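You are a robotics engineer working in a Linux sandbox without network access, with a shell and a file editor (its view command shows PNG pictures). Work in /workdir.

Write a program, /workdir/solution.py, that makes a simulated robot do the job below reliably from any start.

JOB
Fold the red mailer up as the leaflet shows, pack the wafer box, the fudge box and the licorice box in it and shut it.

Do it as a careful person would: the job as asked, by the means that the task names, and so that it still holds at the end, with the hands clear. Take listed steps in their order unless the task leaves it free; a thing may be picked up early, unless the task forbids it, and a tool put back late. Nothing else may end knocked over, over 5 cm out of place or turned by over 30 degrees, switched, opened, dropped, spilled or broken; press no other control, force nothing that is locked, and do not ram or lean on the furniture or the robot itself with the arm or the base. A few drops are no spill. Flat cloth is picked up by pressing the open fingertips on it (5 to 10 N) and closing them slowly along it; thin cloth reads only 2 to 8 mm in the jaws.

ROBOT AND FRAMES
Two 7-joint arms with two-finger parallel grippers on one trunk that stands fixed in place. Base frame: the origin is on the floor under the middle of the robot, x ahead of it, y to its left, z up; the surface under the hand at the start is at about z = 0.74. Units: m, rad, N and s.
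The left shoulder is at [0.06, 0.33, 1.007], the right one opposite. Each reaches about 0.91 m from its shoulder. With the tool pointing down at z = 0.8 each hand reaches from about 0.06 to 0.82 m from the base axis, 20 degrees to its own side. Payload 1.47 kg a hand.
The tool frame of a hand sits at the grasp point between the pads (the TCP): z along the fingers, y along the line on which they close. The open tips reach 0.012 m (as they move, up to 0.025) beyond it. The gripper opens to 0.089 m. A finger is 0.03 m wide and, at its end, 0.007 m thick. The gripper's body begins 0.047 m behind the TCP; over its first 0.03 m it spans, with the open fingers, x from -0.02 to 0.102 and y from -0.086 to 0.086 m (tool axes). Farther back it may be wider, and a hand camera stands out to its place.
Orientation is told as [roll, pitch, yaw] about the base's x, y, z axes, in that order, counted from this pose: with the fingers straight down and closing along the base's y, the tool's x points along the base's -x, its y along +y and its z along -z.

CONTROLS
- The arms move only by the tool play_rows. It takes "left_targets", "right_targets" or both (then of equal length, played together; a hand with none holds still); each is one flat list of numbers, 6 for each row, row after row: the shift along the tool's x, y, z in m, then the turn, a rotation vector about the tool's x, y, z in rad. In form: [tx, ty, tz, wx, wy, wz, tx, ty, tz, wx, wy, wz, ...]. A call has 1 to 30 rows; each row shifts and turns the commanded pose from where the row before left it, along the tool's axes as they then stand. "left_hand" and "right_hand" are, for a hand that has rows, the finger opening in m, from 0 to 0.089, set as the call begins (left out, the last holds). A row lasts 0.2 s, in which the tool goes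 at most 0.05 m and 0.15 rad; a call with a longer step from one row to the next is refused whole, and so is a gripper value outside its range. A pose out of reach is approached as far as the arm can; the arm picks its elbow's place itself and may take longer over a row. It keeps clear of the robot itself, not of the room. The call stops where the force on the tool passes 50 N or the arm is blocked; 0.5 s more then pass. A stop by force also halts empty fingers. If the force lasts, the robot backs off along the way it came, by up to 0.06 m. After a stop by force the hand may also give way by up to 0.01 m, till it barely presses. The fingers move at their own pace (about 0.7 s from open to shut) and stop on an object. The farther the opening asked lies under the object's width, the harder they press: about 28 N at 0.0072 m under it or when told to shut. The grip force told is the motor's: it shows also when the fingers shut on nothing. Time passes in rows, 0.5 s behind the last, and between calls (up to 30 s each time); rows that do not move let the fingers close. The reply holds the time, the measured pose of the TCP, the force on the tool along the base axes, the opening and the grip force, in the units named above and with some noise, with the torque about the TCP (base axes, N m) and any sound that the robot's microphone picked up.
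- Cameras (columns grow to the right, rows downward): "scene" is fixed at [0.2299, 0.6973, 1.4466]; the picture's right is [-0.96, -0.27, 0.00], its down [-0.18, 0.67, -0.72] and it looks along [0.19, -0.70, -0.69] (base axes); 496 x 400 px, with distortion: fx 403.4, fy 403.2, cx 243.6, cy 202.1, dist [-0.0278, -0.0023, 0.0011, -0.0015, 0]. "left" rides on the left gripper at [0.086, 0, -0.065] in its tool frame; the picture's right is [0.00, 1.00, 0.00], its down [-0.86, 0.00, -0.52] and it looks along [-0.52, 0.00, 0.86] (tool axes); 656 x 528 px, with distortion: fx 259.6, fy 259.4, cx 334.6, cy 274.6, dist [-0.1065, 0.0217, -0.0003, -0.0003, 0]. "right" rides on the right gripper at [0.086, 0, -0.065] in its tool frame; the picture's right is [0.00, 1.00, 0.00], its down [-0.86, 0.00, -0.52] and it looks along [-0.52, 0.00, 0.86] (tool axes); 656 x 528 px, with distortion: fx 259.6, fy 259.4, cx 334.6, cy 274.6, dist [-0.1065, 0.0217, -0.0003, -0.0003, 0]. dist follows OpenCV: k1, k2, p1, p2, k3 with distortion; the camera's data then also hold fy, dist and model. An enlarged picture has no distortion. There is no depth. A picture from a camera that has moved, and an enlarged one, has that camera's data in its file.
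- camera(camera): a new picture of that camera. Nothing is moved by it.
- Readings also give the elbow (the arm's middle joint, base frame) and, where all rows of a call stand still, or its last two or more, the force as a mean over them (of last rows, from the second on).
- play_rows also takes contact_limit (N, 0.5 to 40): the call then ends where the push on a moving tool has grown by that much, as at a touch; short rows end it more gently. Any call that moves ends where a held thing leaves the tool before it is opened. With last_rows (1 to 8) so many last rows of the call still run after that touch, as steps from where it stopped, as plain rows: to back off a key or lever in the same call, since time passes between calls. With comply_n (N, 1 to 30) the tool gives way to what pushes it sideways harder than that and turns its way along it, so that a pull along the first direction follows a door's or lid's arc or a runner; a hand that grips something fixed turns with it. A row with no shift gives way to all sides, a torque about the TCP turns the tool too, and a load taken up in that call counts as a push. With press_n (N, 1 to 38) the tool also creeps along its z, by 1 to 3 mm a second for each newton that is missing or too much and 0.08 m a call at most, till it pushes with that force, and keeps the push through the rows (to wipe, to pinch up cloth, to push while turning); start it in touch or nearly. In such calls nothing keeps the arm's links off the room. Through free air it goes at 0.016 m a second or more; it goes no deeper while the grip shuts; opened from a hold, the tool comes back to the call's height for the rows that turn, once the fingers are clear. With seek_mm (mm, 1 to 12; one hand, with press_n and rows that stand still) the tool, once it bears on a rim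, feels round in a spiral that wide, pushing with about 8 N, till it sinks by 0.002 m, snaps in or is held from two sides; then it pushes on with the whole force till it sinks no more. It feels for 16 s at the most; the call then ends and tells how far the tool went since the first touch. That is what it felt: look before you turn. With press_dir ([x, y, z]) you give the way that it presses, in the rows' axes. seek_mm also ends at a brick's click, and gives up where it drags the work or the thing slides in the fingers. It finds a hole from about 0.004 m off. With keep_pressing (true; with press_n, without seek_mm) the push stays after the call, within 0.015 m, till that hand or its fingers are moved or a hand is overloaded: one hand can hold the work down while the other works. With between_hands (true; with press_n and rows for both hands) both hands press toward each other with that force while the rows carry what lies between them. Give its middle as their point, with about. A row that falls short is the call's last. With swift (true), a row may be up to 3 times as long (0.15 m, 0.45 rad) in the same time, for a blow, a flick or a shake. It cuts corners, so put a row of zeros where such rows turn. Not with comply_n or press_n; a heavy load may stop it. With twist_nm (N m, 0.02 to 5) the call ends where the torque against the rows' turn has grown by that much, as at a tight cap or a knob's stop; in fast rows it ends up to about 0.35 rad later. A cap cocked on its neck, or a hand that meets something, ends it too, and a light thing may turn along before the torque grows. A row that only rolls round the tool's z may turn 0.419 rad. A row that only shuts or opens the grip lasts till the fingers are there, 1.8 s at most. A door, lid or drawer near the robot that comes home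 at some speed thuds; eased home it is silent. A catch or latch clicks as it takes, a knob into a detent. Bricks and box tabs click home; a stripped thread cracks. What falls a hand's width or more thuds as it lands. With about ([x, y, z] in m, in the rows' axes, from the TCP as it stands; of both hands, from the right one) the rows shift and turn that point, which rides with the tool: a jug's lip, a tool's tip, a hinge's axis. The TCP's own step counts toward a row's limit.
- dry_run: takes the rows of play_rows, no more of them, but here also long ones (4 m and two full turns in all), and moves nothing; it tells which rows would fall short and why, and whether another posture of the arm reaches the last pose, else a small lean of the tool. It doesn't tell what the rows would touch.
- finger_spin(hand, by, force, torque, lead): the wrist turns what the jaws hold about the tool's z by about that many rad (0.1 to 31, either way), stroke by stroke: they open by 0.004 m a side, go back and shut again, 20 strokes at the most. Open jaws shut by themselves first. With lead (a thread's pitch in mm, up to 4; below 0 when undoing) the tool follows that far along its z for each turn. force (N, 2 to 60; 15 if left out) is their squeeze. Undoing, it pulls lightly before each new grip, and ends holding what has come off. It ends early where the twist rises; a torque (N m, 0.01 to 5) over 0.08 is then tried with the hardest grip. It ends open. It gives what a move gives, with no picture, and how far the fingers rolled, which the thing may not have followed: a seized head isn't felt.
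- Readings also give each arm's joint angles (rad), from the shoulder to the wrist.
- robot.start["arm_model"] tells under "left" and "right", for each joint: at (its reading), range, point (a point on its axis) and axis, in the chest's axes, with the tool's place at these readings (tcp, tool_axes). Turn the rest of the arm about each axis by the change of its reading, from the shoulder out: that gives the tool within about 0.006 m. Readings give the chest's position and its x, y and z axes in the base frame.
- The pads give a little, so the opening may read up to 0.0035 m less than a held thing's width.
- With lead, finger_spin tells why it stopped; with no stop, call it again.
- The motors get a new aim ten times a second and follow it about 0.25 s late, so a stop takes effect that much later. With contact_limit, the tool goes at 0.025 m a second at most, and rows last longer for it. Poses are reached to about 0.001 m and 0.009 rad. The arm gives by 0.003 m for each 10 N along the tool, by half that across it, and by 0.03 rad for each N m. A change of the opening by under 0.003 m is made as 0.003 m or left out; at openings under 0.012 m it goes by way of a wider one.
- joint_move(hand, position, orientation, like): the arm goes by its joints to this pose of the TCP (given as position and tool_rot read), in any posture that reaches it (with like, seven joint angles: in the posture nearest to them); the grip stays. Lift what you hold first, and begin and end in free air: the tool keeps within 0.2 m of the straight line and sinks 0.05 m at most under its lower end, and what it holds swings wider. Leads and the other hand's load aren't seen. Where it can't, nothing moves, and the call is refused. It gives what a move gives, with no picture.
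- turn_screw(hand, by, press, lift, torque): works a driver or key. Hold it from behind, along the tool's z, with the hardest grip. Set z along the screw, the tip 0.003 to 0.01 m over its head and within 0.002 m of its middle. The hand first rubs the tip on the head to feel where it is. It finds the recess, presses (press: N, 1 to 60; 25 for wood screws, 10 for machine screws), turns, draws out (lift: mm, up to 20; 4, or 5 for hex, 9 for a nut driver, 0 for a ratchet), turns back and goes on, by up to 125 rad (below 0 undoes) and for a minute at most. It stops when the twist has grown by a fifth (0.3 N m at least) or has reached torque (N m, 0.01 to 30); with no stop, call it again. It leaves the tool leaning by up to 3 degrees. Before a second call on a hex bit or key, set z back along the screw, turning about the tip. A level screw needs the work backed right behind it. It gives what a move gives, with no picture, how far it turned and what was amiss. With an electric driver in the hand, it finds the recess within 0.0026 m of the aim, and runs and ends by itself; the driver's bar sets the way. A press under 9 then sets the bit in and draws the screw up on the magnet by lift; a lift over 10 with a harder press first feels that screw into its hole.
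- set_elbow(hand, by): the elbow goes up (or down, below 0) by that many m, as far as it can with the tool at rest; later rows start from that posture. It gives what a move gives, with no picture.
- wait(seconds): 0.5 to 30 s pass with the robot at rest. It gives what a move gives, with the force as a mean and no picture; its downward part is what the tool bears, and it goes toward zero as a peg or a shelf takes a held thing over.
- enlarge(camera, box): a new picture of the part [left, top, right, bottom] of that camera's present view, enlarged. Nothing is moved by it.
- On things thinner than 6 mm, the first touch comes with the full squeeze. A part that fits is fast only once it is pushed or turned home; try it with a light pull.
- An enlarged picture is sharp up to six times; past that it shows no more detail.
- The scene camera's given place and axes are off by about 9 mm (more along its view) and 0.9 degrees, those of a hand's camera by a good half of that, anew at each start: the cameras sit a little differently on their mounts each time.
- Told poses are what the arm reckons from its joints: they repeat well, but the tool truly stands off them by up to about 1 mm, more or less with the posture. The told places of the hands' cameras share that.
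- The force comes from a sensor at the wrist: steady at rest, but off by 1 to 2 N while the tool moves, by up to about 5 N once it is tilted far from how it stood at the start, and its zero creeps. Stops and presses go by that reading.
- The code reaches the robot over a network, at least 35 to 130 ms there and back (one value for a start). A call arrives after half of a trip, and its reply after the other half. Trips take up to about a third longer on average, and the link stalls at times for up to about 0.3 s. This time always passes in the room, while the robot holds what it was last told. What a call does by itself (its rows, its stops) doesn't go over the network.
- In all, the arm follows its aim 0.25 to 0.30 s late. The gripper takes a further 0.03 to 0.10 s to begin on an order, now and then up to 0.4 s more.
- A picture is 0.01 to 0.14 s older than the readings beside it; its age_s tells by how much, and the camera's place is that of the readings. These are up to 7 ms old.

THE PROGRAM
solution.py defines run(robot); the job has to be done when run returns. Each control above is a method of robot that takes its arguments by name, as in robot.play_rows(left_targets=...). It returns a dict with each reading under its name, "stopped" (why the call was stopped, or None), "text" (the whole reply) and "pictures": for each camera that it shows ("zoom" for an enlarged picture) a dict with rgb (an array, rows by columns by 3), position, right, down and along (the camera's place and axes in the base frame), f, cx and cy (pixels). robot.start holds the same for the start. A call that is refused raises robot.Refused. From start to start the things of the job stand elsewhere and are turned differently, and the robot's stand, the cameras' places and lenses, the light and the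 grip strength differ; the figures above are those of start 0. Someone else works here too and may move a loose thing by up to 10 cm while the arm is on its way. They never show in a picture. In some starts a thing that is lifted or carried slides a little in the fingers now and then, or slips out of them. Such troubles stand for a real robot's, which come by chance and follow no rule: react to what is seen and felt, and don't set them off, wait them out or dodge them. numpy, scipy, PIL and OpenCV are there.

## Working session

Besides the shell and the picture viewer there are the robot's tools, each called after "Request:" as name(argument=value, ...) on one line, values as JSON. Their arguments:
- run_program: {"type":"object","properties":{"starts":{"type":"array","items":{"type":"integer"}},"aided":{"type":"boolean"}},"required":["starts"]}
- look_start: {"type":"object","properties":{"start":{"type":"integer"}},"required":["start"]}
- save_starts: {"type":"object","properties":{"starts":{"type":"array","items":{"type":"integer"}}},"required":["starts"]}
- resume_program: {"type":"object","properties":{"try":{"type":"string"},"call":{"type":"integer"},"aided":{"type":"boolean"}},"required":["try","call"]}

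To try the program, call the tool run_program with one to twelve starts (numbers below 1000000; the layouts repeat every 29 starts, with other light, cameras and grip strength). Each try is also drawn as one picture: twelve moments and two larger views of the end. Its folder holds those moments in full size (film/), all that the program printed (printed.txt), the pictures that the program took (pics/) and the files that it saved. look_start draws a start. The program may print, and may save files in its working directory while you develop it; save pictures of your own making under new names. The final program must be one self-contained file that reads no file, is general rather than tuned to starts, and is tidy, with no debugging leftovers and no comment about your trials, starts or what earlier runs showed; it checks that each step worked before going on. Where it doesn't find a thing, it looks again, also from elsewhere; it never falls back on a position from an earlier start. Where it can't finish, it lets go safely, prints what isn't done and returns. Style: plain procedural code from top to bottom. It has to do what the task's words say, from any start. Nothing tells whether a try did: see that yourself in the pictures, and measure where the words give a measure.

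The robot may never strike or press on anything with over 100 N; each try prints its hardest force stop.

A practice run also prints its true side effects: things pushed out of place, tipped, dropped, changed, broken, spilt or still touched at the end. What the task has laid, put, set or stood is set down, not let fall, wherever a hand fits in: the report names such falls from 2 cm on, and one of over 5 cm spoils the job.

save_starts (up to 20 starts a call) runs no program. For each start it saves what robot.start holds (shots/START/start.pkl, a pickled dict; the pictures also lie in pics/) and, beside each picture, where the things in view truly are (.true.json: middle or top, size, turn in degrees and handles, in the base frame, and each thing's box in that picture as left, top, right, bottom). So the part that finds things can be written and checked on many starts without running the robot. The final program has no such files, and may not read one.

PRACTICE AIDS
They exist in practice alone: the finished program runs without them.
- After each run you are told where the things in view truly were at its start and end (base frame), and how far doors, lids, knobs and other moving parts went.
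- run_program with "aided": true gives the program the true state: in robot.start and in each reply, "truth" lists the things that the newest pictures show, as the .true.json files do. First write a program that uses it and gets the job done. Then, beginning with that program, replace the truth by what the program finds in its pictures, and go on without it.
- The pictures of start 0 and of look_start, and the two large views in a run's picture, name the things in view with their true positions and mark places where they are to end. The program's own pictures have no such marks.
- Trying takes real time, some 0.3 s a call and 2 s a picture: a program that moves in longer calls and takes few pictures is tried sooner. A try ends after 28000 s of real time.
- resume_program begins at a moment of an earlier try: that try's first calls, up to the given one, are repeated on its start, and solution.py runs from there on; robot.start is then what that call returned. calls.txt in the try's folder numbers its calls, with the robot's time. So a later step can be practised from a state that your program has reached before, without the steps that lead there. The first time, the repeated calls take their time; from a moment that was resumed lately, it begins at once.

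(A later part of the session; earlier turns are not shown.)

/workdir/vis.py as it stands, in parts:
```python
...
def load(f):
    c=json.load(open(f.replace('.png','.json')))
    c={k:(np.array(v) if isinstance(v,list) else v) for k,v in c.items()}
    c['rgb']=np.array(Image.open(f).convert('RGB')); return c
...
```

```bash
cd /workdir && cat geo.py && cat vis.py && cat mont.py
```

```text
import numpy as np, cv2
from scipy.spatial.transform import Rotation as Rot
def rv(v): return Rot.from_rotvec(v).as_matrix()
R0=np.diag([-1.,1,-1])
def ori(yaw,lean_u=0,lean_v=0):
    return rv(np.radians([-lean_v,lean_u,0.]))@rv([0,0,np.radians(yaw)])@R0
def sym(p): return p+[(u,-v) for u,v in p[::-1]]
PAN={'base':(None,None,None,[(-51.5,-93.4),(51.5,-93.4),(51.5,93.4),(-51.5,93.4)]),
 'front':('base',(-51.5,0),(0,1),sym([(-51.5,89.9),(-114,89.9)])),
 'back':('base',(51.5,0),(0,-1),sym([(51.5,89.9),(114.6,89.9)])),
 'lid':('back',(114.6,0),(0,-1),sym([(114.6,82.1),(214.5,82.1)])),
 'tuck':('lid',(214.5,0),(0,-1),sym([(214.5,77),(252,77),(264,71),(270,57)]))}
for n,s in (('L',1),('R',-1)):
    m=lambda p:[(u,s*v) for u,v in p]
    ear=[(54.5,89.9),(54.5,132),(58,135),(97,135),(110,112),(112,89.9)]
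    PAN['bear'+n]=('back',(0,s*89.9),(s,0),m(ear))
    PAN['fear'+n]=('front',(0,s*89.9),(s,0),m([(-u,v) for u,v in ear]))
    PAN['wing'+n]=('lid',(0,s*82.1),(s,0),m([(117,82.1),(124,100),(140,119),(165,137),(192,137),(211,82.1)]))
    PAN['outer'+n]=('base',(0,s*93.4),(s,0),m([(-53,93.4),(53,93.4),(53,156.4),(-53,156.4)]))
    PAN['top'+n]=('outer'+n,(0,s*156.4),(s,0),m([(-50,156.4),(50,156.4),(50,163.2),(-50,163.2)]))
    PAN['inner'+n]=('top'+n,(0,s*163.2),(s,0),m([(-49.5,163.2),(49.5,163.2),(46,224),(-46,224)]))
def frames(A):
    F={'base':(np.eye(3),np.array([0,0,1.5]))}
    for k,(par,piv,ax,_) in PAN.items():
        if par is None: continue
        R,t=F[par]; Q=rv(np.radians(A.get(k,0))*np.array([*ax,0.])); p=np.array([*piv,0.])
        F[k]=(R@Q,t+R@(p-Q@p))
    return F
def boxpts(x,y,z,st=3.):
    g=[np.linspace(a,b,max(2,int(abs(b-a)/st)+1)) for a,b in (x,y,z)]
    P=np.stack(np.meshgrid(*g,indexing='ij'),-1); m=np.zeros(P.shape[:3],bool)
    m[[0,-1]]=True; m[:,[0,-1]]=True; m[:,:,[0,-1]]=True
    return P[m]
def seg(a,b,hx,r):
    n=int(np.linalg.norm(np.subtract(a,b))/3)+2
    return np.vstack([boxpts((-hx,hx),(-r,r),(-r,r),5)+[0,*(np.array(a)+(np.subtract(b,a))*t)] for t in np.linspace(0,1,n)])
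def tiplen(g): return np.interp(g,[0,20,50,65,89],[24.2,25.0,22.8,19.7,12])
def gripper(g=0):
    T=tiplen(g); parts={}
    el=np.array([np.interp(g,[0,45,89],[50,70,86]),np.interp(g,[0,45,89],[-36,-49,-66])])
    pad=np.vstack([boxpts((-15.4,15.4),(g/2,g/2+6),(T-38,T),2),boxpts((-9,9),(g/2+6,g/2+13),(T-38,T-9),2)])
    link=np.vstack([seg((g/2+10,T-44),(g/2+29,T-60),13,5),seg((g/2+29,T-60),el+[-5,-4],7,4),seg((g/2+9,T-44),(g/4+15,-50),14,5)])
    parts['pad']=np.vstack([pad,pad*[1,-1,1]]); parts['link']=np.vstack([link,link*[1,-1,1]])
    b=[]
    for z in np.arange(-45,-290,-4.):
        hx=np.interp(z,[-150,-45],[37,24]); hy=np.interp(z,[-150,-100,-45],[40,50,51])
        t=np.linspace(0,2*np.pi,60); e=0.5 if z>-150 else 1
        b.append(np.c_[hx*np.sign(np.cos(t))*abs(np.cos(t))**e,hy*np.sign(np.sin(t))*abs(np.sin(t))**e,z+0*t])
    b.append(boxpts((-20,20),(-46,46),(-46,-45),5))
    parts['body']=np.vstack(b); parts['block']=boxpts((-57,-33),(-15,15),(-116,-80),4)
    c=boxpts((-13,13),(-15,15),(-13,13),4)@rv([0,-0.545,0]).T+[89.5,0,-80.5]
    st=np.array([[35+45*t,y,-122+30*t+dz] for t in np.linspace(0,1,14) for y in(-6,6) for dz in (-5,5)])
    parts['cam']=np.vstack([c,st])
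    return parts
_G={}
def hand(p,O,g=0,t=None):
    if g not in _G: _G[g]=gripper(g)
    t=np.array([0,0,tiplen(g)]) if t is None else np.array(t)
    return {k:(P-t)@O.T+p for k,P in _G[g].items()}
def pdist(P,poly):
    poly=np.array(poly,float); a=poly; b=np.roll(poly,-1,0); d=b-a
    w=P[:,None,:2]-a; t=np.clip((w*d).sum(-1)/(d*d).sum(-1),0,1)
    e=np.linalg.norm(w-t[...,None]*d,axis=-1).min(1); cr=d[:,0]*w[...,1]-d[:,1]*w[...,0]
    e[(cr>=0).all(1)|(cr<=0).all(1)]=0
    return np.hypot(e,np.maximum(abs(P[:,2])-1.5,0))
def clear(H,A,lim=15):
    F=frames(A); out={}
    for k,(R,t) in F.items():
        for n,P in H.items():
            d=pdist((P-t)@R,PAN[k][3]).min()
            if d<lim: out[n+'-'+k]=round(float(d),1)
    for n,P in H.items():
        if P[:,2].min()<lim: out[n+'-table']=round(float(P[:,2].min()),1)
    return out
def gap(H1,H2):
    from scipy.spatial import cKDTree
    return round(float(cKDTree(np.vstack(list(H1.values()))).query(np.vstack(list(H2.values())))[0].min()),1)
def draw(hands,A,s=1.3):
    F=frames(A); ims=[]
    for ex,ey,o in (([0,-1,0],[0,0,-1],(260,270)),([1,0,0],[0,0,-1],(220,270))):
        im=np.full((int(290*s),int(520*s),3),255,np.uint8); M=np.array([ex,ey]).T
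        for H,c in zip(hands,((0,0,200),(0,140,0))):
            for x,y in ((np.vstack(list(H.values()))@M+o)*s).astype(int):
                if 0<=x<im.shape[1] and 0<=y<im.shape[0]: im[y,x]=c
        for k,(R,t) in F.items():
            P=np.c_[np.array(PAN[k][3]),np.zeros(len(PAN[k][3]))]@R.T+t
            cv2.polylines(im,[((P@M+o)*s).astype(np.int32)],True,(220,0,0),1)
        ims.append(im)
    return np.hstack(ims)
import numpy as np, cv2, json
from PIL import Image
def load(f):
    c=json.load(open(f.replace('.png','.json')))
    c={k:(np.array(v) if isinstance(v,list) else v) for k,v in c.items()}
    c['rgb']=np.array(Image.open(f).convert('RGB')); return c
def project(pic,P):
    d=np.asarray(P,float)-pic['position']
    z=d@pic['along']; x=d@pic['right']/z; y=d@pic['down']/z
    if pic.get('dist') is not None:
        k1,k2,p1,p2,k3=pic['dist']; r2=x*x+y*y; g=1+k1*r2+k2*r2*r2+k3*r2**3
        x,y=x*g+2*p1*x*y+p2*(r2+2*x*x), y*g+p1*(r2+2*y*y)+2*p2*x*y
    return np.stack([x*pic['f']+pic['cx'], y*pic.get('fy',pic['f'])+pic['cy']],-1)
def rectify(pic,o,ex,ey,xr,yr,res):
    xs=np.arange(xr[0],xr[1],res); ys=np.arange(yr[0],yr[1],res)
    P=o+xs[None,:,None]*ex+ys[:,None,None]*ey
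    uv=project(pic,P).astype(np.float32)
    return cv2.remap(pic['rgb'],uv[...,0],uv[...,1],cv2.INTER_CUBIC)
def grid(im,xr,yr,res,step):
    im=im.copy(); ov=im.copy()
    for x in np.arange(np.ceil(xr[0]/step)*step,xr[1],step):
        i=int(round((x-xr[0])/res)); cv2.line(ov,(i,0),(i,im.shape[0]),(0,255,255),1)
    for y in np.arange(np.ceil(yr[0]/step)*step,yr[1],step):
        j=int(round((y-yr[0])/res)); cv2.line(ov,(0,j),(im.shape[1],j),(0,255,255),1)
    im=cv2.addWeighted(im,0.75,ov,0.25,0)
    for x in np.arange(np.ceil(xr[0]/step)*step,xr[1],step):
        cv2.putText(im,'%d'%round(x*1000),(int((x-xr[0])/res)-8,10),0,0.33,(0,255,255),1)
    for y in np.arange(np.ceil(yr[0]/step)*step,yr[1],step):
        cv2.putText(im,'%d'%round(y*1000),(0,int((y-yr[0])/res)+3),0,0.33,(0,255,255),1)
    return im
import sys, numpy as np
from PIL import Image, ImageDraw
# usage: mont.py out cols scale files...
out,cols,sc=sys.argv[1],int(sys.argv[2]),float(sys.argv[3]); fs=sys.argv[4:]
ims=[Image.open(f).convert('RGB') for f in fs]
w=int(max(i.width for i in ims)*sc); h=int(max(i.height for i in ims)*sc)
rows=(len(ims)+cols-1)//cols
M=Image.new('RGB',(w*cols,h*rows))
for k,(im,f) in enumerate(zip(ims,fs)):
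    s=min(w/im.width,h/im.height); im=im.resize((int(im.width*s),int(im.height*s)),Image.LANCZOS)
    ImageDraw.Draw(im).text((3,3),f.split('/')[-1],fill=(0,255,255))
    M.paste(im,((k%cols)*w,(k//cols)*h))
M.save(out)
```

```bash
cd /workdir && for r in 047 057 058 059 069 070 073 074; do d=$(ls -d runs/${r}_*); echo "=== $d"; sed -n '/^def run/,$p' $d/solution.py; done; ls runs | tail -5
```

```text
=== runs/047_start4
def run(robot):
    init(robot); locate()
    O=ori(0,-1,0); N=lead(O,(-1,0,0)); jump('left',tip(250,150,200,O,N))
    Oh=ori(0,-35,0); jump('right',tip(100,-60,120,Oh))
    place_hold('right',170,0,Oh,g=50); move('left',[tip(280,15,100,O,N)],grip=0); locate()
    for k in range(3):
        z0,O,N,ok=first_lift('left',(214.5,15),(1,0),55.6,0,n=11,top=38,rows=16)
        if ok: break
    else: return
    unhold(R_,60); Oh=ori(0,-20,0); move(R_,[tip(-72,0,60,Oh)]); place_hold('right',-72,0,Oh,g=50); locate()
    back=sweep(0,-51.5,O,N,z0,(8,25,45,54,62),([0,8,15,30,45],[2,3.5,5,7,7]))
    move('left',back[:-10]); move('left',[shift('left',du=25),tip(285,0,150,O,N),tip(200,150,150,O,N)]); snap('scene'); rep('released','left',N)
    unhold('right',60); move('right',[shift('right',dv=-100,dz=40)])
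    Oh=ori(180,10,-35); jump('right',tip(10,-100,120,Oh))
    place_hold('right',15,-25,Oh,26)
    O=ori(180,1,0); N=lead(O,(1,0,0)); jump('left',tip(-130,80,120,O,N)); locate(); print(angles()['front'])
    if angles()['front']<5: return
    H=np.array((-51.5,45)); d=(-1,0)
    swing('left',H,d,63,O,N,angles()['front'],90,z0)
    P=[]
    for b in np.linspace(90,144,10)[1:]:
        Ob=ori(180,-(b-90)*0.5,0); P.append(at(H,d,*corner_at(b,63,15),Ob,N))
    move('left',P); rep('front',"left",N); wait(20)
    move('left',P[::-1]+[at(H,d,25,52,O,N),at(H,d,30,120,O,N),tip(-80,200,140,O,N)]); rep('front rest',"left",N)
    O=ori(0,-1,0); N=lead(O,(-1,0,0))
    jump('left',tip(150,200,150,O,N)); move('left',[tip(285,0,100,O,N)],grip=0)
    unhold('right',90); Oh=ori(90,0,-10)
    move('right',[shift(R_,dv=-150,dz=30)]); jump(R_,tip(0,-200,120,Oh)); place_hold('right',0,-195,Oh,26,g=50); locate()
    sweep(-45,51.5,O,N,z0,(8,30,50,90,115,135,146),([0,15,30,45,90,140],[2,3,4,2,4,25]))
    wait(20); print(S['st']['left_joint angles'])
    move('left',[shift('left',dz=60),shift('left',du=100,dz=150)]); snap('scene'); rep('released','left',N)
=== runs/057_start4
def run(robot):
    init(robot); locate(); z0=0.4; N=(-15.4,0,TIP); O=ori(180,1,0); N=lead(O,(1,0,0)); H=np.array((-51.5,45)); d=(-1,0)
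    P=[at(H,d,*corner_at(b,63,15),ori(180,-(b-90)*0.5,0),N) for b in np.linspace(90,153,10)[1:]]
    move(L,P); rep('front',L,N); wait(15); rep('front',L,N)
    move(L,P[::-1]+[at(H,d,20,52,O,N),at(H,d,30,120,O,N),tip(-80,200,140,O,N)]); rep('front rest',L,N)
    O=ori(0,-1,0); N=lead(O,(-1,0,0))
    unhold(R_,90); Oh=ori(90,0,-10)
    move(R_,[shift(R_,dv=-150,dz=30)]); jump(R_,tip(0,-200,120,Oh),-0.3); place_hold(R_,0,-195,Oh,26,g=50)
    move(L,[shift(L,dz=40)]); jump(L,tip(240,-45,150,O,N)); locate()
    sweep(-45,51.5,O,N,z0,(8,90,135),([0,15,30,45,90,140],[2,3,4,2,4,25]))
    Ob=ori(0,22,0); Q=lambda r,b:tip(51.5+r*cosd(b)+1.5*sind(b),-45,1.5+r*sind(b)-1.5*cosd(b),Ob,N)
    for r,b in ((190,135),(140,134),(75,138),(75,149)):
        move(L,[Q(r,b)],step=12); rep('r%d'%r,L,N)
    wait(15); rep('dwell',L,N)
    move(L,[Q(80,130),Q(190,125),Q(260,120)],step=20); snap(); rep('released',L,N); post(L)
=== runs/058_start4
def run(robot):
    init(robot); locate()
    unhold(R_,90); move(R_,[shift(R_,dv=-60,dz=40)])
    move(L,[tip(-90,60,230,ori(0,10,0))]); base_hold(L); post(L)
    jump(R_,tip(60,-200,100,ori(-90,0,-56)),-0.6); locate(); post(R_)
    ear(R_,1,87,log=True); rep('rest',R_); ear(R_,-1,87,log=True); move(R_,[shift(R_,dv=-30,dz=90)]); snap(R_); rep('rest',R_); post(R_); print(force(L))
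    unhold(L,130); move(L,[shift(L,dv=150)]); base_hold(R_); post(R_)
    jump(L,tip(60,200,100,ori(90,0,56))); locate(); post(L)
    ear(L,1,87); ear(L,-1,87); move(L,[shift(L,dv=30,dz=90)]); snap(L); rep('rest',L); post(L); print(force(R_))
=== runs/059_start4
def run(robot):
    init(robot); locate(); S['mute']=('Rbe','Rfe'); h=L
    jump(h,tip(0,245,90,ori(90,0,-1)),0); post(h)
    for k in range(3):
        z0,O,N,ok=first_lift(h,(0,160),(0,1),67,90,n=7,top=40,rows=16)
        if ok: break
    raise_side(h,z0); post(h); roll_side(h)
    grip(h,2,6); rep('g2 '+W(h),h)
    snap(h); grip(h,30); rep('open',h); move(h,[shift(h,du=-40,dz=90)]); snap(h); rep('away',h)
=== runs/069_start4
def run(robot):
    init(robot); locate(); S['mute']=('Rbe','Rfe','Lbe','Lfe','front','back')
    jump(L,tip(0,245,90,ori(90,0,-1)),0)
    raise_side(L)
    unhold(R_,130); move(R_,[shift(R_,dv=-150)]); base_hold(L)
    jump(R_,tip(0,-245,110,ori(-90,0,1)),-0.7); locate(); S['mute']+=('Louter','Linner','Ltop')
    raise_side(R_); post(R_); roll_side(R_); post(R_)
=== runs/070_start4
def run(robot):
    init(robot); locate(); S['mute']=('Rbe','Rfe','Lbe','Lfe','front','back')
    move(R_,[shift(R_,dz=2)]*3,grip=3); rep('pinch '+W(R_),R_)
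    unhold(L,130); move(L,[shift(L,dv=150)]); S['mute']+=('Router','Rinner','Rtop')
    roll_side(L); post(L)
    move(L,[shift(L,dz=-3)]); rep('more',L)
    for h in (L,R_):
        S[h]=meas(h); grip(h,24); move(h,[shift(h,du=-40,dz=70)],slack=0.04); move(h,[shift(h,du=-30,dz=60,dv=80 if h==L else -80)],slack=0.04)
    S['mute']=(); snap(); rep('end',L); snap(L); snap(R_)
=== runs/073_start4
def run(robot):
    init(robot); locate(); S['mute']=('Rbe','Rfe','Lbe','Lfe','front','back','Router','Rinner','Rtop','Louter','Linner','Ltop')
    rim_hold(R_); locate(); move(L,[shift(L,dz=120)],grip=0)
    tuck(L); move(L,[shift(L,dv=150,dz=20)]); wing(L,log=False)
    unhold(R_,60); move(R_,[shift(R_,dv=-100,dz=40)]); move(L,[shift(L,dv=40,dz=40)])
    rim_hold(L); locate()
    wing(R_,log=False); move(R_,[shift(R_,dv=-20,dz=100)]); shut(R_); post(R_); snap(R_)
    unhold(L,60); wait(10); snap(); rep('end',L)
=== runs/074_start4
def run(robot):
    init(robot); locate(); S['mute']=('Rbe','Rfe','Lbe','Lfe','front','back','Router','Rinner','Rtop','Louter','Linner','Ltop')
    move(L,[shift(L,dv=120,dz=60)]); T=truth()
    for k in GOODS: pack(k,T[k+' box']['centre'],T[k+' box']['yaw'])
    snap()
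070_start4
071_start4
072_start4
073_start4
074_start4
```

```bash
cd /workdir && cat tmp/lay.py; cat tmp/miny.py; python3 -c "
import json
for s in range(29):
    T=json.load(open('shots/%d/pics/000_scene.true.json'%s))
    if isinstance(T,dict): T=T.get('things',T)
    D={t['name']:t for t in T}
    m=D.get('red mailer')
    print(s,[round(x,3) for x in m['centre'][:2]],round((m['yaw']+90+180)%360-180),[(k[:3],[round(x,2) for x in D[k]['centre'][:2]],round(D[k]['yaw'])) for k in D if k.endswith(' box')])
"
```

```text
import json,glob,numpy as np
def corners(t):
    a=np.radians(t['yaw']); R=np.array([[np.cos(a),-np.sin(a)],[np.sin(a),np.cos(a)]])
    return np.array([[x,y] for x in(-.5,.5) for y in(-.5,.5)])*t['size'][:2]@R.T+t['centre'][:2]
def things(s):
    T={}
    for f in glob.glob(f'/workdir/shots/{s}/pics/*.true.json'):
        J=json.load(open(f)); J=J if isinstance(J,list) else J['things']
        for t in J: T[t['name']]=t
    return T
if __name__=='__main__':
  for s in range(29):
    T=things(s)
    m=T.get('red mailer'); b=T.get('treat board'); l=T.get('mailer leaflet')
    o='%2d m %.2f %.2f %4.0f'%(s,*m['centre'][:2],(m['yaw']+270)%360-180) if m else '%2d'%s
    if b:
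        c=corners(b); k=c[:,1].argmax(); o+=' | board %.2f %.2f %4.0f x %.2f..%.2f ymax %.3f@%.2f'%(*b['centre'][:2],(b['yaw']%180)-90,c[:,0].min(),c[:,0].max(),c[k,1],c[k,0])
    bx=[corners(T[n]) for n in('wafer box','fudge box','licorice box') if n in T]
    if bx: o+=' boxes %.3f'%np.vstack(bx)[:,1].max()
    if l: o+=' | leaf %.2f %.2f %4.0f'%(*l['centre'][:2],(l['yaw']+270)%360-180)
    o+=' '+','.join(k for k in T if not any(w in k for w in('mailer','box','board')))
    print(o)
import sys; sys.path.insert(0,'/workdir/tmp')
from lay import *
import cv2
EDGE=[.19,.395,.335,.25,.24,.395,.395,.285,.39,.195,.38,.39,.285,.23,.39,.385,.30,.21,.295,.205,.245,.23,.285,.21,.295,.26,.375,.39,.40]
out=[]
for s in range(29):
    T=things(s); b=T.get('treat board')
    if b is None:
        n=[T[k] for k in('wafer box','fudge box','licorice box') if k in T]; f=T['fudge box']
        o=[t for t in n if t is not f][0]; d=np.subtract(o['centre'],f['centre']); b=dict(centre=f['centre'],size=[.13,.27],yaw=np.degrees(np.arctan2(d[1],d[0]))+90)
    c=corners(b)[[0,1,3,2]].astype(np.float32); x0=np.clip(.42,EDGE[s]+.08,EDGE[s]+.16); r=[]
    for psi in (0,10,-10):
      for y0 in np.arange(0,.4,.005):
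        a=np.radians(psi); R=np.array([[np.cos(a),-np.sin(a)],[np.sin(a),np.cos(a)]])
        z=(np.array([[-.06,0],[.06,0],[.06,-.275],[-.06,-.275]])@R.T+[x0,y0]).astype(np.float32)
        if cv2.intersectConvexConvex(c,z)[0]<=0: r.append(round(y0,3)); break
    out.append('%d:(%.2f) %s'%(s,x0,' '.join('%.2f'%v for v in r)))
print(' | '.join(out))
0 [0.318, 0.139] -2 [('waf', [0.4, -0.33], 144), ('fud', [0.45, -0.26], 149), ('lic', [0.49, -0.18], 154)]
1 [0.559, 0.11] 51 [('waf', [0.67, -0.38], -134), ('fud', [0.61, -0.33], -129), ('lic', [0.54, -0.27], -124)]
2 [0.526, 0.063] 53 [('waf', [0.58, -0.34], -172), ('fud', [0.56, -0.26], -167), ('lic', [0.54, -0.18], -162)]
3 [0.413, 0.024] -34 [('waf', [0.49, -0.31], -65), ('fud', [0.41, -0.35], -60), ('lic', [0.34, -0.39], -55)]
4 [0.41, 0.077] -1 [('waf', [0.38, -0.24], 83), ('fud', [0.47, -0.25], 88), ('lic', [0.55, -0.25], 93)]
5 [0.539, 0.146] -26 [('waf', [0.74, -0.31], -143), ('fud', [0.69, -0.25], -138), ('lic', [0.63, -0.18], -133)]
6 [0.56, 0.141] -4 [('waf', [0.8, -0.27], -129), ('fud', [0.73, -0.22], -124), ('lic', [0.66, -0.17], -119)]
7 [0.467, 0.112] 30 [('waf', [0.47, -0.22], 45), ('fud', [0.54, -0.28], 50), ('lic', [0.6, -0.33], 55)]
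8 [0.559, 0.191] 16 [('waf', [0.49, -0.17], 66), ('fud', [0.57, -0.2], 71), ('lic', [0.65, -0.23], 76)]
9 [0.354, 0.171] 29 [('waf', [0.32, -0.16], 70), ('fud', [0.4, -0.18], 75), ('lic', [0.48, -0.2], 80)]
10 [0.554, 0.108] -37 [('waf', [0.63, -0.31], -138), ('fud', [0.57, -0.25], -133), ('lic', [0.51, -0.19], -128)]
11 [0.503, 0.151] 4 [('waf', [0.5, -0.23], 65), ('fud', [0.58, -0.25], 70), ('lic', [0.66, -0.28], 75)]
12 [0.51, 0.027] 64 [('waf', [0.57, -0.41], 166), ('fud', [0.58, -0.33], 171), ('lic', [0.59, -0.24], 176)]
13 [0.44, 0.136] -35 [('waf', [0.39, -0.28], 129), ('fud', [0.45, -0.22], 134), ('lic', [0.51, -0.16], 139)]
14 [0.582, 0.086] 30 [('waf', [0.62, -0.33], -171), ('fud', [0.6, -0.24], -166), ('lic', [0.58, -0.16], -161)]
15 [0.502, 0.178] 6 [('waf', [0.71, -0.22], -80), ('fud', [0.62, -0.24], -75), ('lic', [0.54, -0.26], -70)]
16 [0.475, 0.156] 11 [('waf', [0.41, -0.13], 69), ('fud', [0.49, -0.16], 74), ('lic', [0.57, -0.18], 79)]
17 [0.306, 0.197] -3 [('waf', [0.51, -0.07], -42), ('fud', [0.46, -0.14], -37), ('lic', [0.41, -0.21], -32)]
18 [0.448, 0.173] 38 [('waf', [0.4, -0.21], 106), ('fud', [0.47, -0.18], 111), ('lic', [0.56, -0.15], 116)]
19 [0.353, 0.152] -20 [('waf', [0.57, -0.17], -101), ('fud', [0.48, -0.16], -96), ('lic', [0.4, -0.15], -91)]
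20 [0.392, 0.153] 13 [('waf', [0.33, -0.38], 145), ('fud', [0.38, -0.3], 150), ('lic', [0.42, -0.23], 155)]
21 [0.356, 0.216] 7 [('waf', [0.41, -0.26], 130), ('fud', [0.47, -0.2], 135), ('lic', [0.53, -0.14], 140)]
22 [0.447, 0.102] 21 [('waf', [0.43, -0.38], 140), ('fud', [0.48, -0.31], 145), ('lic', [0.53, -0.24], 150)]
23 [0.366, 0.168] -27 [('waf', [0.42, -0.2], 91), ('fud', [0.51, -0.19], 96), ('lic', [0.59, -0.18], 101)]
24 [0.433, 0.155] -28 [('waf', [0.61, -0.13], -73), ('fud', [0.53, -0.16], -68), ('lic', [0.45, -0.19], -63)]
25 [0.461, 0.172] -47 [('waf', [0.55, -0.25], -121), ('fud', [0.47, -0.22], -116), ('lic', [0.4, -0.18], -111)]
26 [0.557, 0.037] -35 [('waf', [0.6, -0.37], -153), ('fud', [0.56, -0.3], -148), ('lic', [0.51, -0.23], -143)]
27 [0.524, 0.153] -3 [('waf', [0.69, -0.25], -106), ('fud', [0.61, -0.24], -101), ('lic', [0.53, -0.22], -96)]
28 [0.605, 0.13] 57 [('waf', [0.63, -0.17], -65), ('fud', [0.56, -0.21], -60), ('lic', [0.48, -0.25], -55)]
```

View /workdir/start0/pics/000_scene.png

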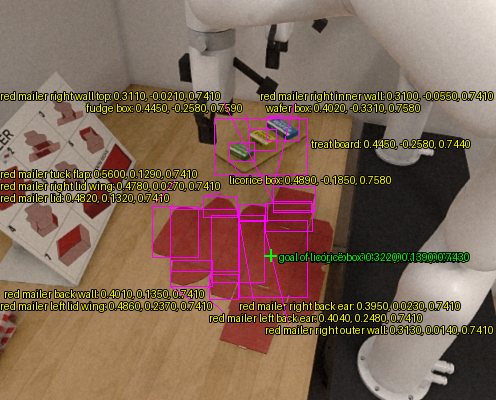

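```bash
cd /workdir && cat runs/073_start4/printed.txt | head -60; cat runs/070_start4/printed.txt | tail -30; cat runs/074_start4/printed.txt; python3 -c "
import json
T=json.load(open('shots/4/pics/000_scene.true.json'))
for t in (T if isinstance(T,list) else T['things'])[:6]: print(t)"
```

```text
frame 0.430 0.131 -2.9
frame 0.430 0.132 -3.0
left [ 0.4  -0.08  0.06  1.97  0.01  1.25  0.4 ] [0.09 0.32 1.3 ]
touch [ 38.   0. 220.] F [-0.9  0.5  0. ] tuck=16 [0. 0. 1.] (-93.0, 0)
down [ -1.  -0. 157.] F [-1.5  0.2  3. ] tuck=103 [0. 0. 1.] (-93.0, 0)
rest [ 17.   0. 228.] F [-0.6  0.2  0.2] tuck=51 [0. 0. 1.] (-93.0, 0)
left [-0.43  0.5   0.02  1.84  0.92  1.55 -2.44] [0.23 0.41 1.24]
shut 10.7/1 [ 47.  63. 119.] F [0.3 2.8 0.1] Lw=163 tuck=51 [1. 1. 2.] (-93.0, 0)
wing rest [ 36. 176. 143.] F [0.2 0.9 0.3] Lw=94 [1. 1. 1.] (-93.0, 0)
frame 0.429 0.129 -3.1
right [ 0.64  0.32 -0.53  2.2   1.51  1.23 -2.41] [ 0.18 -0.27  1.27]
shut 9.2/2 [ 47. -63. 120.] F [ 3.6 -2.2 -1.8] Lw=94 Rw=162 [1. 0. 4.] (-93.0, 2)
wing rest [  37. -176.  144.] F [ 2.6 -0.2 -1.8] Lw=94 Rw=93 [1. 0. 2.] (-93.0, 0)
right [ 1.07  0.45 -0.32  1.37  0.14  1.34  2.37] [ 0.16 -0.19  1.25]
in [ 32. -15. 146.] F [-0.8  0.1  3.7] Lw=94 Rw=93 lid=6 tuck=112 [1. 0. 1.] (-93.0, 0)
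lam10 [ 19. -15. 139.] F [-0.1  0.3  3.6] Lw=94 Rw=93 lid=11 tuck=114 [1. 0. 1.] (-93.0, 0)
lam32 [  0. -15. 122.] F [0.7 0.3 6. ] Lw=94 Rw=93 lid=26 tuck=114 [1. 0. 1.] (-93.0, 0)
lam55 [-18. -15.  94.] F [0.7 1.3 1.1] Lw=94 Rw=93 lid=51 tuck=115 [1. 0. 1.] (-93.0, 0)
lam60 [-20. -15.  88.] F [0.2 0.1 1.5] Lw=94 Rw=93 lid=56 tuck=115 [1. 0. 1.] (-93.0, 0)
lam64 [-22. -15.  82.] F [-0.5  1.2  0.6] Lw=94 Rw=93 lid=61 tuck=115 [1. 0. 1.] (-93.0, 0)
lam68 [-23. -15.  77.] F [-0.9  0.9  0. ] Lw=94 Rw=93 lid=65 tuck=114 [1. 0. 1.] (-93.0, 0)
37.228176417235446
lam72 [-28. -15.  85.] F [ 1.2 -0.4  3. ] Lw=94 Rw=93 lid=69 tuck=104 [1. 0. 1.] (-93.0, 0)
lam78 [-42. -14.  78.] F [ 2.4 -0.1  2. ] Lw=94 Rw=93 lid=75 tuck=102 [1. 0. 1.] (-94.0, 0)
lam84 [-47. -14.  70.] F [ 1.4 -0.1  1.7] Lw=94 Rw=93 lid=83 tuck=96 [1. 0. 1.] (-94.0, 0)
lam88 [-48. -14.  67.] F [2.1 0.3 3. ] Lw=94 Rw=93 lid=86 tuck=94 [1. 0. 1.] (-94.0, 0)
lam90 [-48. -14.  64.] F [1.7 0.1 2.8] Lw=94 Rw=93 lid=88 tuck=92 [1. 0. 1.] (-94.0, 0)
lam92 [-48. -14.  61.] F [1.  0.1 2.5] Lw=94 Rw=93 lid=91 tuck=89 [1. 0. 1.] (-94.0, 0)
lam94 [-49. -14.  60.] F [ 0.6 -0.5  4.2] Lw=94 lid=91 tuck=88 [1. 0. 1.] (-94.0, 0)
lam96 [-47. -14.  59.] F [ 1.4 -1.6  7.7] Lw=94 lid=92 tuck=88 [1. 0. 1.] (-94.0, 0)
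lam98 [-46. -14.  58.] F [ 2.5 -1.5  9.2] Lw=94 Rw=93 lid=92 tuck=88 [1. 0. 1.] (-94.0, 0)
up [-49. -15. 112.] F [-0.   0.3 -0.1] Lw=94 Rw=93 lid=91 tuck=88 [1. 0. 2.] (-94.0, 0)
right [ 1.42  0.41 -0.53  1.84  0.24  0.95  2.41] [ 0.11 -0.18  1.26]
end [-21. 106. 122.] F [-0.7  0.8 -0.1] Lw=94 Rw=93 lid=91 tuck=88 [1. 0. 1.] (-94.0, 0)
frame 0.427 0.129 -3.0
pinch 9.6/16 [ 15. -90.  21.] F [-8.3 -5.9 24.9] Louter=48 Rinner=89 Router=90 Rtop=91 [0. 0. 1.] (-93.0, 0)
left [-0.1  -0.47  0.33  2.87  1.74  0.02 -1.53] [-0.03  0.3   1.29]
g54 54.0/0 [  4.  94. 103.] F [-0.5  1.   0.6] Linner=55 Louter=90 Ltop=5 [2. 2. 2.] (-92.0, 0)
g54 54.0/1 [ 4. 76. 55.] F [-0.5  0.1  1.4] Linner=110 Louter=90 Ltop=11 [2. 2. 2.] (-92.0, 0)
g44 44.4/1 [12. 75. 42.] F [-1.   1.1  1.8] Linner=124 Louter=90 Ltop=10 [2. 2. 2.] (-92.0, 0)
g30 30.0/2 [16. 82. 34.] F [-1.7  1.9  3.5] Linner=140 Louter=90 Ltop=10 [2. 2. 1.] (-93.0, 0)
g18 21.5/10 [16. 86. 32.] F [-1.  -0.5  4.2] Linner=134 Louter=90 Ltop=28 [2. 2. 1.] (-93.0, 0)
g9 14.1/11 [16. 90. 30.] F [-2.4 -0.6  2.7] Linner=127 Louter=90 Ltop=46 [2. 2. 1.] (-93.0, 0)
z24 11.1/7 [16. 91. 27.] F [-1.3  0.9 10.4] Linner=123 Louter=90 Ltop=53 [2. 2. 1.] (-93.0, 0)
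z22 10.7/4 [16. 92. 24.] F [-1.7  0.8  8.9] Linner=122 Louter=90 Ltop=56 [2. 2. 1.] (-93.0, 0)
z20 10.4/4 [16. 92. 24.] F [-2.7  0.7 13.6] Linner=120 Louter=90 Ltop=58 [2. 2. 1.] (-93.0, 0)
z18 10.0/3 [16. 92. 23.] F [-2.6  0.7 17.2] Linner=119 Louter=90 Ltop=60 [2. 2. 1.] (-93.0, 0)
z16 10.0/4 [16. 92. 22.] F [-2.8  0.1 19.6] Linner=109 Louter=90 Ltop=70 [2. 2. 1.] (-93.0, 0)
TEXT heard: click
z14 10.0/4 [16. 92. 21.] F [-3.2 -0.5 21.9] Linner=98 Louter=90 Ltop=81 [2. 2. 1.] (-93.0, 0)
'click'
left [-1.26 -0.59  1.9   2.61  2.62  0.2  -1.81] [0.05 0.15 1.24]
more [17. 92. 20.] F [-5.1 -1.  29.4] Linner=90 Louter=90 Ltop=90 [3. 2. 2.] (-93.0, 0)
end [-54. 172. 138.] F [-0.4  0.3  0.1] Lbe=89 Lfe=89 Linner=90 Louter=90 Ltop=89 Rfe=89 Rinner=88 Router=90 Rtop=91 [3. 2. 1.] (-93.0, 0)
frame 0.430 0.131 -2.9
licorice -84.13571998832714 [ 0.03 -0.31 -0.95]
right [ 0.52  0.24 -0.24  1.98 -0.29  1.02 -1.17] [ 0.17 -0.28  1.28]
39.6/6
39.6/6
right [ 1.3   0.27 -0.33  2.02 -0.28  0.73 -1.91] [ 0.11 -0.21  1.28]
low 39.6/6 [  7. -27.  23.] F [ 0.1 -0.3  2. ] tuck=16 [-117.   98.    2.] (-95.0, 0)
down [  7. -27.  23.] F [0.1 0.  0.6] Rw=-2 tuck=16 [-118.   98.    2.] (-94.0, 0)
open [  6. -28.  24.] F [-0.   0.1 -0.7] tuck=16 [-118.   97.    1.] (-94.0, 0)
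[  6.44 -28.71   9.  ] 179.86428001167286 0 [0.317, 0.234, 0.741]
fudge -89.13571998832714 [ 0.   -0.31 -0.95]
right [ 0.7   0.01 -0.35  2.25 -0.34  1.02 -0.99] [ 0.11 -0.31  1.3 ]
43.7/4
43.7/5
right [ 1.29  0.43 -0.28  1.79 -0.23  0.81 -1.91] [ 0.12 -0.17  1.25]
low 43.7/4 [ 8. 28. 23.] F [ 0.1  0.  -1.3] lid=13 tuck=15 [-223.   92.   53.] (-80.0, 90)
down [ 9. 29. 13.] F [ 0.  -0.1 -0.7] lid=13 tuck=15 [-223.   92.   53.] (-80.0, 90)
open [ 9. 29. 13.] F [ 0.2  0.  -0.7] lid=13 tuck=15 [-223.   92.   53.] (-80.0, 90)
[ 8.59 28.46 10.  ] 179.86428001167286 0 [0.212, 0.234, 0.793]
wafer 85.86428001167286 [ 0.  0. -1.]
JUMP right [ 0.56 -0.37 -0.3   2.62 -0.14  0.88  2.06] [0.51, -0.365, -0.241, 2.623, -0.113, 0.88, 2.042] ['the right forearm leant on something, up to 33 N', 'hardest press of base, trunk or arm so far: 33 N']
right [ 0.51 -0.36 -0.24  2.62 -0.11  0.88  2.04] [ 0.02 -0.37  1.3 ]
TEXT the right forearm leant on something, up to 33 N / hardest press of base, trunk or arm so far: 33 N
TEXT hardest press of base, trunk or arm so far: 33 N
TEXT hardest press of base, trunk or arm so far: 33 N
43.3/4
TEXT the right forearm leant on something, up to 42 N / hardest press of base, trunk or arm so far: 41 N
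43.3/4
JUMP right [ 1.31  0.33 -0.3   1.93 -0.31  0.74  2.87] [0.522, -0.356, -0.258, 2.62, -0.122, 0.857, 2.063] ['the right forearm leant on something, up to 51 N', 'hardest press of base, trunk or arm so far: 49 N', 'stopped (right hand): the arm was blocked (forearm on something outside); the commanded pose is now the measured one']
right [ 0.52 -0.36 -0.26  2.62 -0.12  0.86  2.06] [ 0.02 -0.37  1.3 ]
TEXT the right forearm leant on something, up to 29 N / hardest press of base, trunk or arm so far: 49 N / stopped in row 2 (right hand): the arm was blocked; the commanded pose is now the measured one
TEXT the right forearm leant on something, up to 9 N / hardest press of base, trunk or arm so far: 49 N
TEXT hardest press of base, trunk or arm so far: 49 N
low 43.3/4 [ 5.  0. 46.] F [ 0.2  0.1 -1.4] lid=13 tuck=15 [-223.   92.   53.] (-80.0, 90)
TEXT hardest press of base, trunk or arm so far: 49 N
down [ 6.  1. 36.] F [ 0.2  0.3 -0.8] lid=13 tuck=15 [-223.   92.   53.] (-80.0, 90)
TEXT hardest press of base, trunk or arm so far: 49 N
open [ 6.  0. 37.] F [ 0.   0.  -0.8] lid=13 tuck=15 [-223.   92.   53.] (-80.0, 90)
TEXT hardest press of base, trunk or arm so far: 49 N
[ 8.89  2.45 29.  ] 90.86428001167286 2 [0.212, 0.234, 0.793]
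{'name': 'red mailer', 'centre': [0.41, 0.077, 0.741], 'size': [0.186, 0.103, 0.003], 'yaw': -91.0, 'tilt': 0, 'foot_top_z': [0.74, 0.743], 'box': [237, 180, 303, 262]}
{'name': 'wafer box', 'centre': [0.384, -0.244, 0.758], 'size': [0.095, 0.044, 0.018], 'yaw': 83.0, 'tilt': 0, 'foot_top_z': [0.749, 0.767], 'box': [290, 95, 317, 129]}
{'name': 'red mailer inside', 'top': [0.414, 0.077, 0.743], 'size': [0.142, 0.076], 'yaw': -91.0}
{'name': 'fudge box', 'centre': [0.469, -0.247, 0.759], 'size': [0.07, 0.044, 0.02], 'yaw': 88.0, 'tilt': 0, 'foot_top_z': [0.749, 0.769], 'box': [264, 94, 282, 119]}
{'name': 'licorice box', 'centre': [0.554, -0.25, 0.758], 'size': [0.06, 0.04, 0.018], 'yaw': 93.0, 'tilt': 0, 'foot_top_z': [0.749, 0.767]}
{'name': 'red mailer back wall', 'centre': [0.493, 0.075, 0.741], 'moves': 'turns', 'axis': [-0.02, -1.0, 0.0], 'pivot': [0.462, 0.076, 0.741], 'now': -0.0, 'shut_open': [90.0, 0.0], 'box': [207, 176, 256, 251]}
```

```bash
cd /workdir && python3 -c "
import pickle
s=pickle.load(open('shots/4/start.pkl','rb'))
print(s.keys()); import pprint; pprint.pprint(s['arm_model'],width=200,compact=True)
print({k:(v if not hasattr(v,'shape') or v.size<20 else v.shape) for k,v in s['pictures']['left'].items()})
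import json,glob
print(set(tuple(t['foot_top_z']) for f in glob.glob('shots/*/pics/000_scene.true.json') for t in json.load(open(f)) if t['name']=='red mailer'))
for k in range(0,29,3):
    s=pickle.load(open('shots/%d/start.pkl'%k,'rb')); print(k,s['left_position'],s['left_tool_rot'],s['right_position'],s['right_tool_rot'],s['pictures']['scene']['position'])
"; python3 tmp/lay.py | cut -c1-130; sed -n '/^def run/,$p' runs/043_start4/solution.py; head -12 runs/043_start4/printed.txt
```

```text
dict_keys(['stopped', 'text', 't', 'left_position', 'left_tool_rot', 'left_ft_force', 'left_wrist_torque', 'left_gripper_width', 'left_gripper_force', 'left_joint angles', 'left_elbow', 'right_position', 'right_tool_rot', 'right_ft_force', 'right_wrist_torque', 'right_gripper_width', 'right_gripper_force', 'right_joint angles', 'right_elbow', 'chest position', 'chest axes', 'pictures', 'arm_model'])
{'left': {'at': [0.49777, -0.05655, 0.04625, 1.9724, 0.00297, 1.22592, -2.5981],
          'axis': [[0.0, 0.0, -1.0], [0.4775, 0.8786, 0.0], [0.0497, -0.027, -0.9984], [0.5175, 0.8557, 0.0026], [-0.8057, 0.4863, 0.3382], [0.5167, 0.8562, -0.0001], [0.0002, 0.0, 1.0]],
          'point': [[0.06, 0.33, 0.0], [0.06, 0.33, 0.0], [0.0454, 0.3379, 0.2925], [0.0903, 0.3108, 0.2955], [0.3886, 0.1305, 0.2526], [0.3886, 0.1305, 0.2526], [0.4536, 0.0912, 0.1556]],
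          'range': [[-3.05433, 3.05433], [-2.02458, 2.05949], [-3.05433, 3.05433], [-0.05236, 3.15905], [-3.05433, 3.05433], [-1.65806, 3.10669], [-3.05433, 3.05433]],
          'slides': [False, False, False, False, False, False, False],
          'tcp': [0.4536, 0.0912, 0.0058],
          'tool_axes': [[-1.0, -0.0005, 0.0002], [-0.0005, 1.0, 0.0], [-0.0002, 0.0, -1.0]]},
 'right': {'at': [-1.12277, -0.62116, 0.96325, 2.1478, 0.50475, 1.40639, 2.78991],
           'axis': [[0.0, 0.0, 1.0], [0.9013, 0.4332, 0.0], [-0.2521, 0.5245, 0.8132], [0.2253, 0.8491, -0.4778], [0.9262, -0.3388, -0.1652], [0.3434, 0.9392, -0.001], [-0.0018, -0.0004, -1.0]],
           'point': [[0.06, -0.33, 0.0], [0.06, -0.33, 0.0], [-0.0139, -0.1763, 0.2383], [0.0355, -0.1796, 0.2557], [0.3762, -0.2642, 0.266], [0.3762, -0.2642, 0.266], [0.4474, -0.2904, 0.1689]],
           'range': [[-3.05433, 3.05433], [-2.02458, 2.05949], [-3.05433, 3.05433], [-0.05236, 3.15905], [-3.05433, 3.05433], [-1.65806, 3.10669], [-3.05433, 3.05433]],
           'slides': [False, False, False, False, False, False, False],
           'tcp': [0.4471, -0.2904, 0.0191],
           'tool_axes': [[-1.0, -0.0012, 0.0018], [-0.0012, 1.0, -0.0004], [-0.0018, -0.0004, -1.0]]}}
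{'position': array([0.3663, 0.0908, 1.0782]), 'right': array([-0.002 ,  1.    , -0.0013]), 'down': array([0.8568, 0.0024, 0.5157]), 'along': array([ 5.157e-01, -1.000e-04, -8.568e-01]), 'f': 259.6, 'cx': 334.6, 'cy': 274.6, 'fy': 259.4, 'dist': array([-0.1065,  0.0217, -0.0003, -0.0003,  0.    ]), 'model': 'radial', 'age_s': 0.034, 'rgb': (528, 656, 3)}
 0 m 0.32 0.14   -2 | board 0.45 -0.26   59 x 0.32..0.57 ymax -0.109@0.46 boxes -0.154 
 1 m 0.56 0.11   51 | board 0.61 -0.33  -39 x 0.46..0.75 ymax -0.190@0.54 boxes -0.235 
 2 m 0.53 0.06   53 boxes -0.148 
 3 m 0.41 0.02  -34 | board 0.41 -0.35   30 x 0.26..0.56 ymax -0.225@0.50 boxes -0.254 
 4 m 0.41 0.08   -1 | board 0.47 -0.25   -2 x 0.33..0.61 ymax -0.177@0.34 boxes -0.194 
 5 m 0.54 0.15  -26 boxes -0.147 
 6 m 0.56 0.14   -4 boxes -0.134 
 7 m 0.47 0.11   30 | board 0.54 -0.28  -40 x 0.39..0.68 ymax -0.141@0.47 boxes -0.174 
 8 m 0.56 0.19   16 | board 0.57 -0.20  -19 x 0.42..0.72 ymax -0.093@0.46 boxes -0.118 
 9 m 0.35 0.17   29 | board 0.40 -0.18  -15 x 0.25..0.54 ymax -0.079@0.28 boxes -0.104 
10 m 0.55 0.11  -37 | board 0.57 -0.25  -43 x 0.42..0.71 ymax -0.112@0.51 boxes -0.158 
11 m 0.50 0.15    4 | board 0.58 -0.25  -20 x 0.43..0.73 ymax -0.147@0.48 boxes -0.173 
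12 m 0.51 0.03   64 boxes -0.222 
13 m 0.44 0.14  -35 | board 0.45 -0.22   44 x 0.30..0.59 ymax -0.080@0.50 boxes -0.127 
14 m 0.58 0.09   30 boxes -0.134 
15 m 0.50 0.18    6 | board 0.62 -0.24   15 x 0.48..0.77 ymax -0.141@0.74 boxes -0.165 
16 m 0.47 0.16   11 | board 0.49 -0.16  -16 x 0.35..0.64 ymax -0.057@0.38 boxes -0.081 
17 m 0.31 0.20   -3 | board 0.46 -0.14   53 x 0.33..0.59 ymax 0.008@0.49 boxes -0.023 
18 m 0.45 0.17   38 | board 0.47 -0.18   21 x 0.33..0.62 ymax -0.067@0.58 boxes -0.111 
19 m 0.35 0.15  -20 | board 0.48 -0.16   -6 x 0.34..0.63 ymax -0.085@0.36 boxes -0.123 
20 m 0.39 0.15   13 | board 0.38 -0.30   60 x 0.25..0.50 ymax -0.155@0.39 boxes -0.200 
21 m 0.36 0.22    7 | board 0.47 -0.20   45 x 0.33..0.61 ymax -0.062@0.52 boxes -0.107 
22 m 0.45 0.10   21 | board 0.48 -0.31   55 x 0.35..0.61 ymax -0.161@0.50 boxes -0.208 
23 m 0.37 0.17  -27 | board 0.51 -0.19    6 x 0.36..0.65 ymax -0.113@0.63 boxes -0.150 
24 m 0.43 0.15  -28 | board 0.53 -0.16   22 x 0.38..0.68 ymax -0.049@0.63 boxes -0.077 
25 m 0.46 0.17  -47 | board 0.47 -0.22  -26 x 0.33..0.62 ymax -0.099@0.38 boxes -0.145 
26 m 0.56 0.04  -35 | board 0.56 -0.30  -58 x 0.43..0.68 ymax -0.150@0.54 boxes -0.193 
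27 m 0.52 0.15   -3 | board 0.61 -0.24  -11 x 0.47..0.76 ymax -0.146@0.49 boxes -0.188 
28 m 0.60 0.13   57 boxes -0.117 
def run(robot):
    init(robot); locate()
    O=ori(0,1,0); N=lead(O,(1,0,0)); jump('left',tip(-130,40,150,O,N))
    Oh=ori(180,10,-35); jump('right',tip(10,-100,120,Oh))
    place_hold('right',10,-30,Oh,28); locate()
    z0,O,N,ok=first_lift('left',(-51.5,-22),(-1,0),62.5,0,n=15,top=38,rows=18)
    if not ok: return
    locate()
    H=np.array((-51.5,30)); d=(-1,0)
    swing('left',H,d,63,O,N,angles()['front'],90,z0)
    P=[]
    for b in np.linspace(90,140,10)[1:]:
        Ob=ori(0,-(b-90)*0.5,0); P.append(at(H,d,*corner_at(b,63,15),Ob,N))
    move('left',P); rep('front',"left",N); wait(15)
    move('left',P[::-1]+[at(H,d,25,52,O,N),at(H,d,30,120,O,N)]); rep('front rest',"left",N)
    O=ori(0,-1,0); N=lead(O,(-1,0,0))
    move('left',[tip(-70,150,150,O,N),tip(270,100,150,O,N),tip(270,0,100,O,N)],grip=0); locate()
    z0,O,N,ok=first_lift('left',(114.6,-15),(1,0),155.6,0,n=12,top=40,rows=24)
    if not ok: return
    snap('left')
    sweep(-15,51.5,O,N,z0,(8,15,30,50,70),([0,15,30,45],[2,5,7,7]))
    move('left',[shift('left',du=30),shift('left',du=100,dz=30)]); rep('released','left',N)
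    unhold('right',60); Oh=ori(180,0,-30)
    move('right',[tip(0,-190,80,Oh)]); place_hold('right',0,-190,Oh,26); locate()
    sweep(-30,51.5,O,N,z0,(50,70,90,115,135,148),([0,45,90,140],[2,4,4,25]))
    wait(15)
    move('left',[shift('left',dz=60),shift('left',du=100,dz=150)]); snap('scene'); rep('released','left',N)
frame [0.433 0.141 0.74 ] -2.8
frame [0.434 0.141 0.74 ] -2.8
r0 63.0 z0 0.2 z1 0.5 z2 0.0 [-2.1  1.4  1.5] lifted [-96.4 -20.1  36.8] FL [-14.    2.2   4.5] FR [ 4.2 -1.3 28.2] front=35.2 [ 7. -1.  1.] (-94.0, 0)
released [-122.8  -24.4   39.9] FL [-0.4 -0.1  0. ] FR [ 4.4 -1.6 28.4] front=11.9 [ 7. -1.  1.] (-94.0, 0)
frame [0.441 0.14  0.74 ] -4.0
front [-17.3  29.4  35.1] FL [-4.2  0.4  6.3] FR [ 3.5 -2.  29.1] Lfrontear=-3.3 Rfrontear=-3.3 front=136.9 [0. 0. 1.] (-94.0, 0)
front rest [-82.   30.5 119.7] FL [-0.5  0.5  0.2] FR [ 4.2 -1.1 28.6] Lfrontear=-1.2 Rfrontear=-1.2 front=81.9 [0. 0. 1.] (-94.0, 0)
frame [0.441 0.14  0.74 ] -4.1
r0 155.7 z0 0.2 z1 1.2 z2 -0.1 [ 1.7 -0.8  1.8] lifted [237.7 -12.9 100.6] FL [6.2 1.  2.9] FR [ 0.6 -4.1 30.9] Rfrontear=-1.2 back=7.8 front=81.8 lid=25.2 tuckflap=8.3 [-3. -0.  1.] (-93.0, 0)
TEXT left hand out of reach, approached as far as the arm can: row 3 (row 3: joint 1 at its end (1 is at the shoulder); short by 0.01 m and 0.0 rad)
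Traceback (most recent call last):
  File "<string>", line 7, in <module>
    print(set(tuple(t['foot_top_z']) for f in glob.glob('shots/*/pics/000_scene.true.json') for t in json.load(open(f)) if t['name']=='red mailer'))
          ~~~^^^^^^^^^^^^^^^^^^^^^^^^^^^^^^^^^^^^^^^^^^^^^^^^^^^^^^^^^^^^^^^^^^^^^^^^^^^^^^^^^^^^^^^^^^^^^^^^^^^^^^^^^^^^^^^^^^^^^^^^^^^^^^^^^^^^^^
  File "<string>", line 7, in <genexpr>
    print(set(tuple(t['foot_top_z']) for f in glob.glob('shots/*/pics/000_scene.true.json') for t in json.load(open(f)) if t['name']=='red mailer'))
                                                                                                                           ~^^^^^^^^
TypeError: string indices must be integers, not 'str'
```

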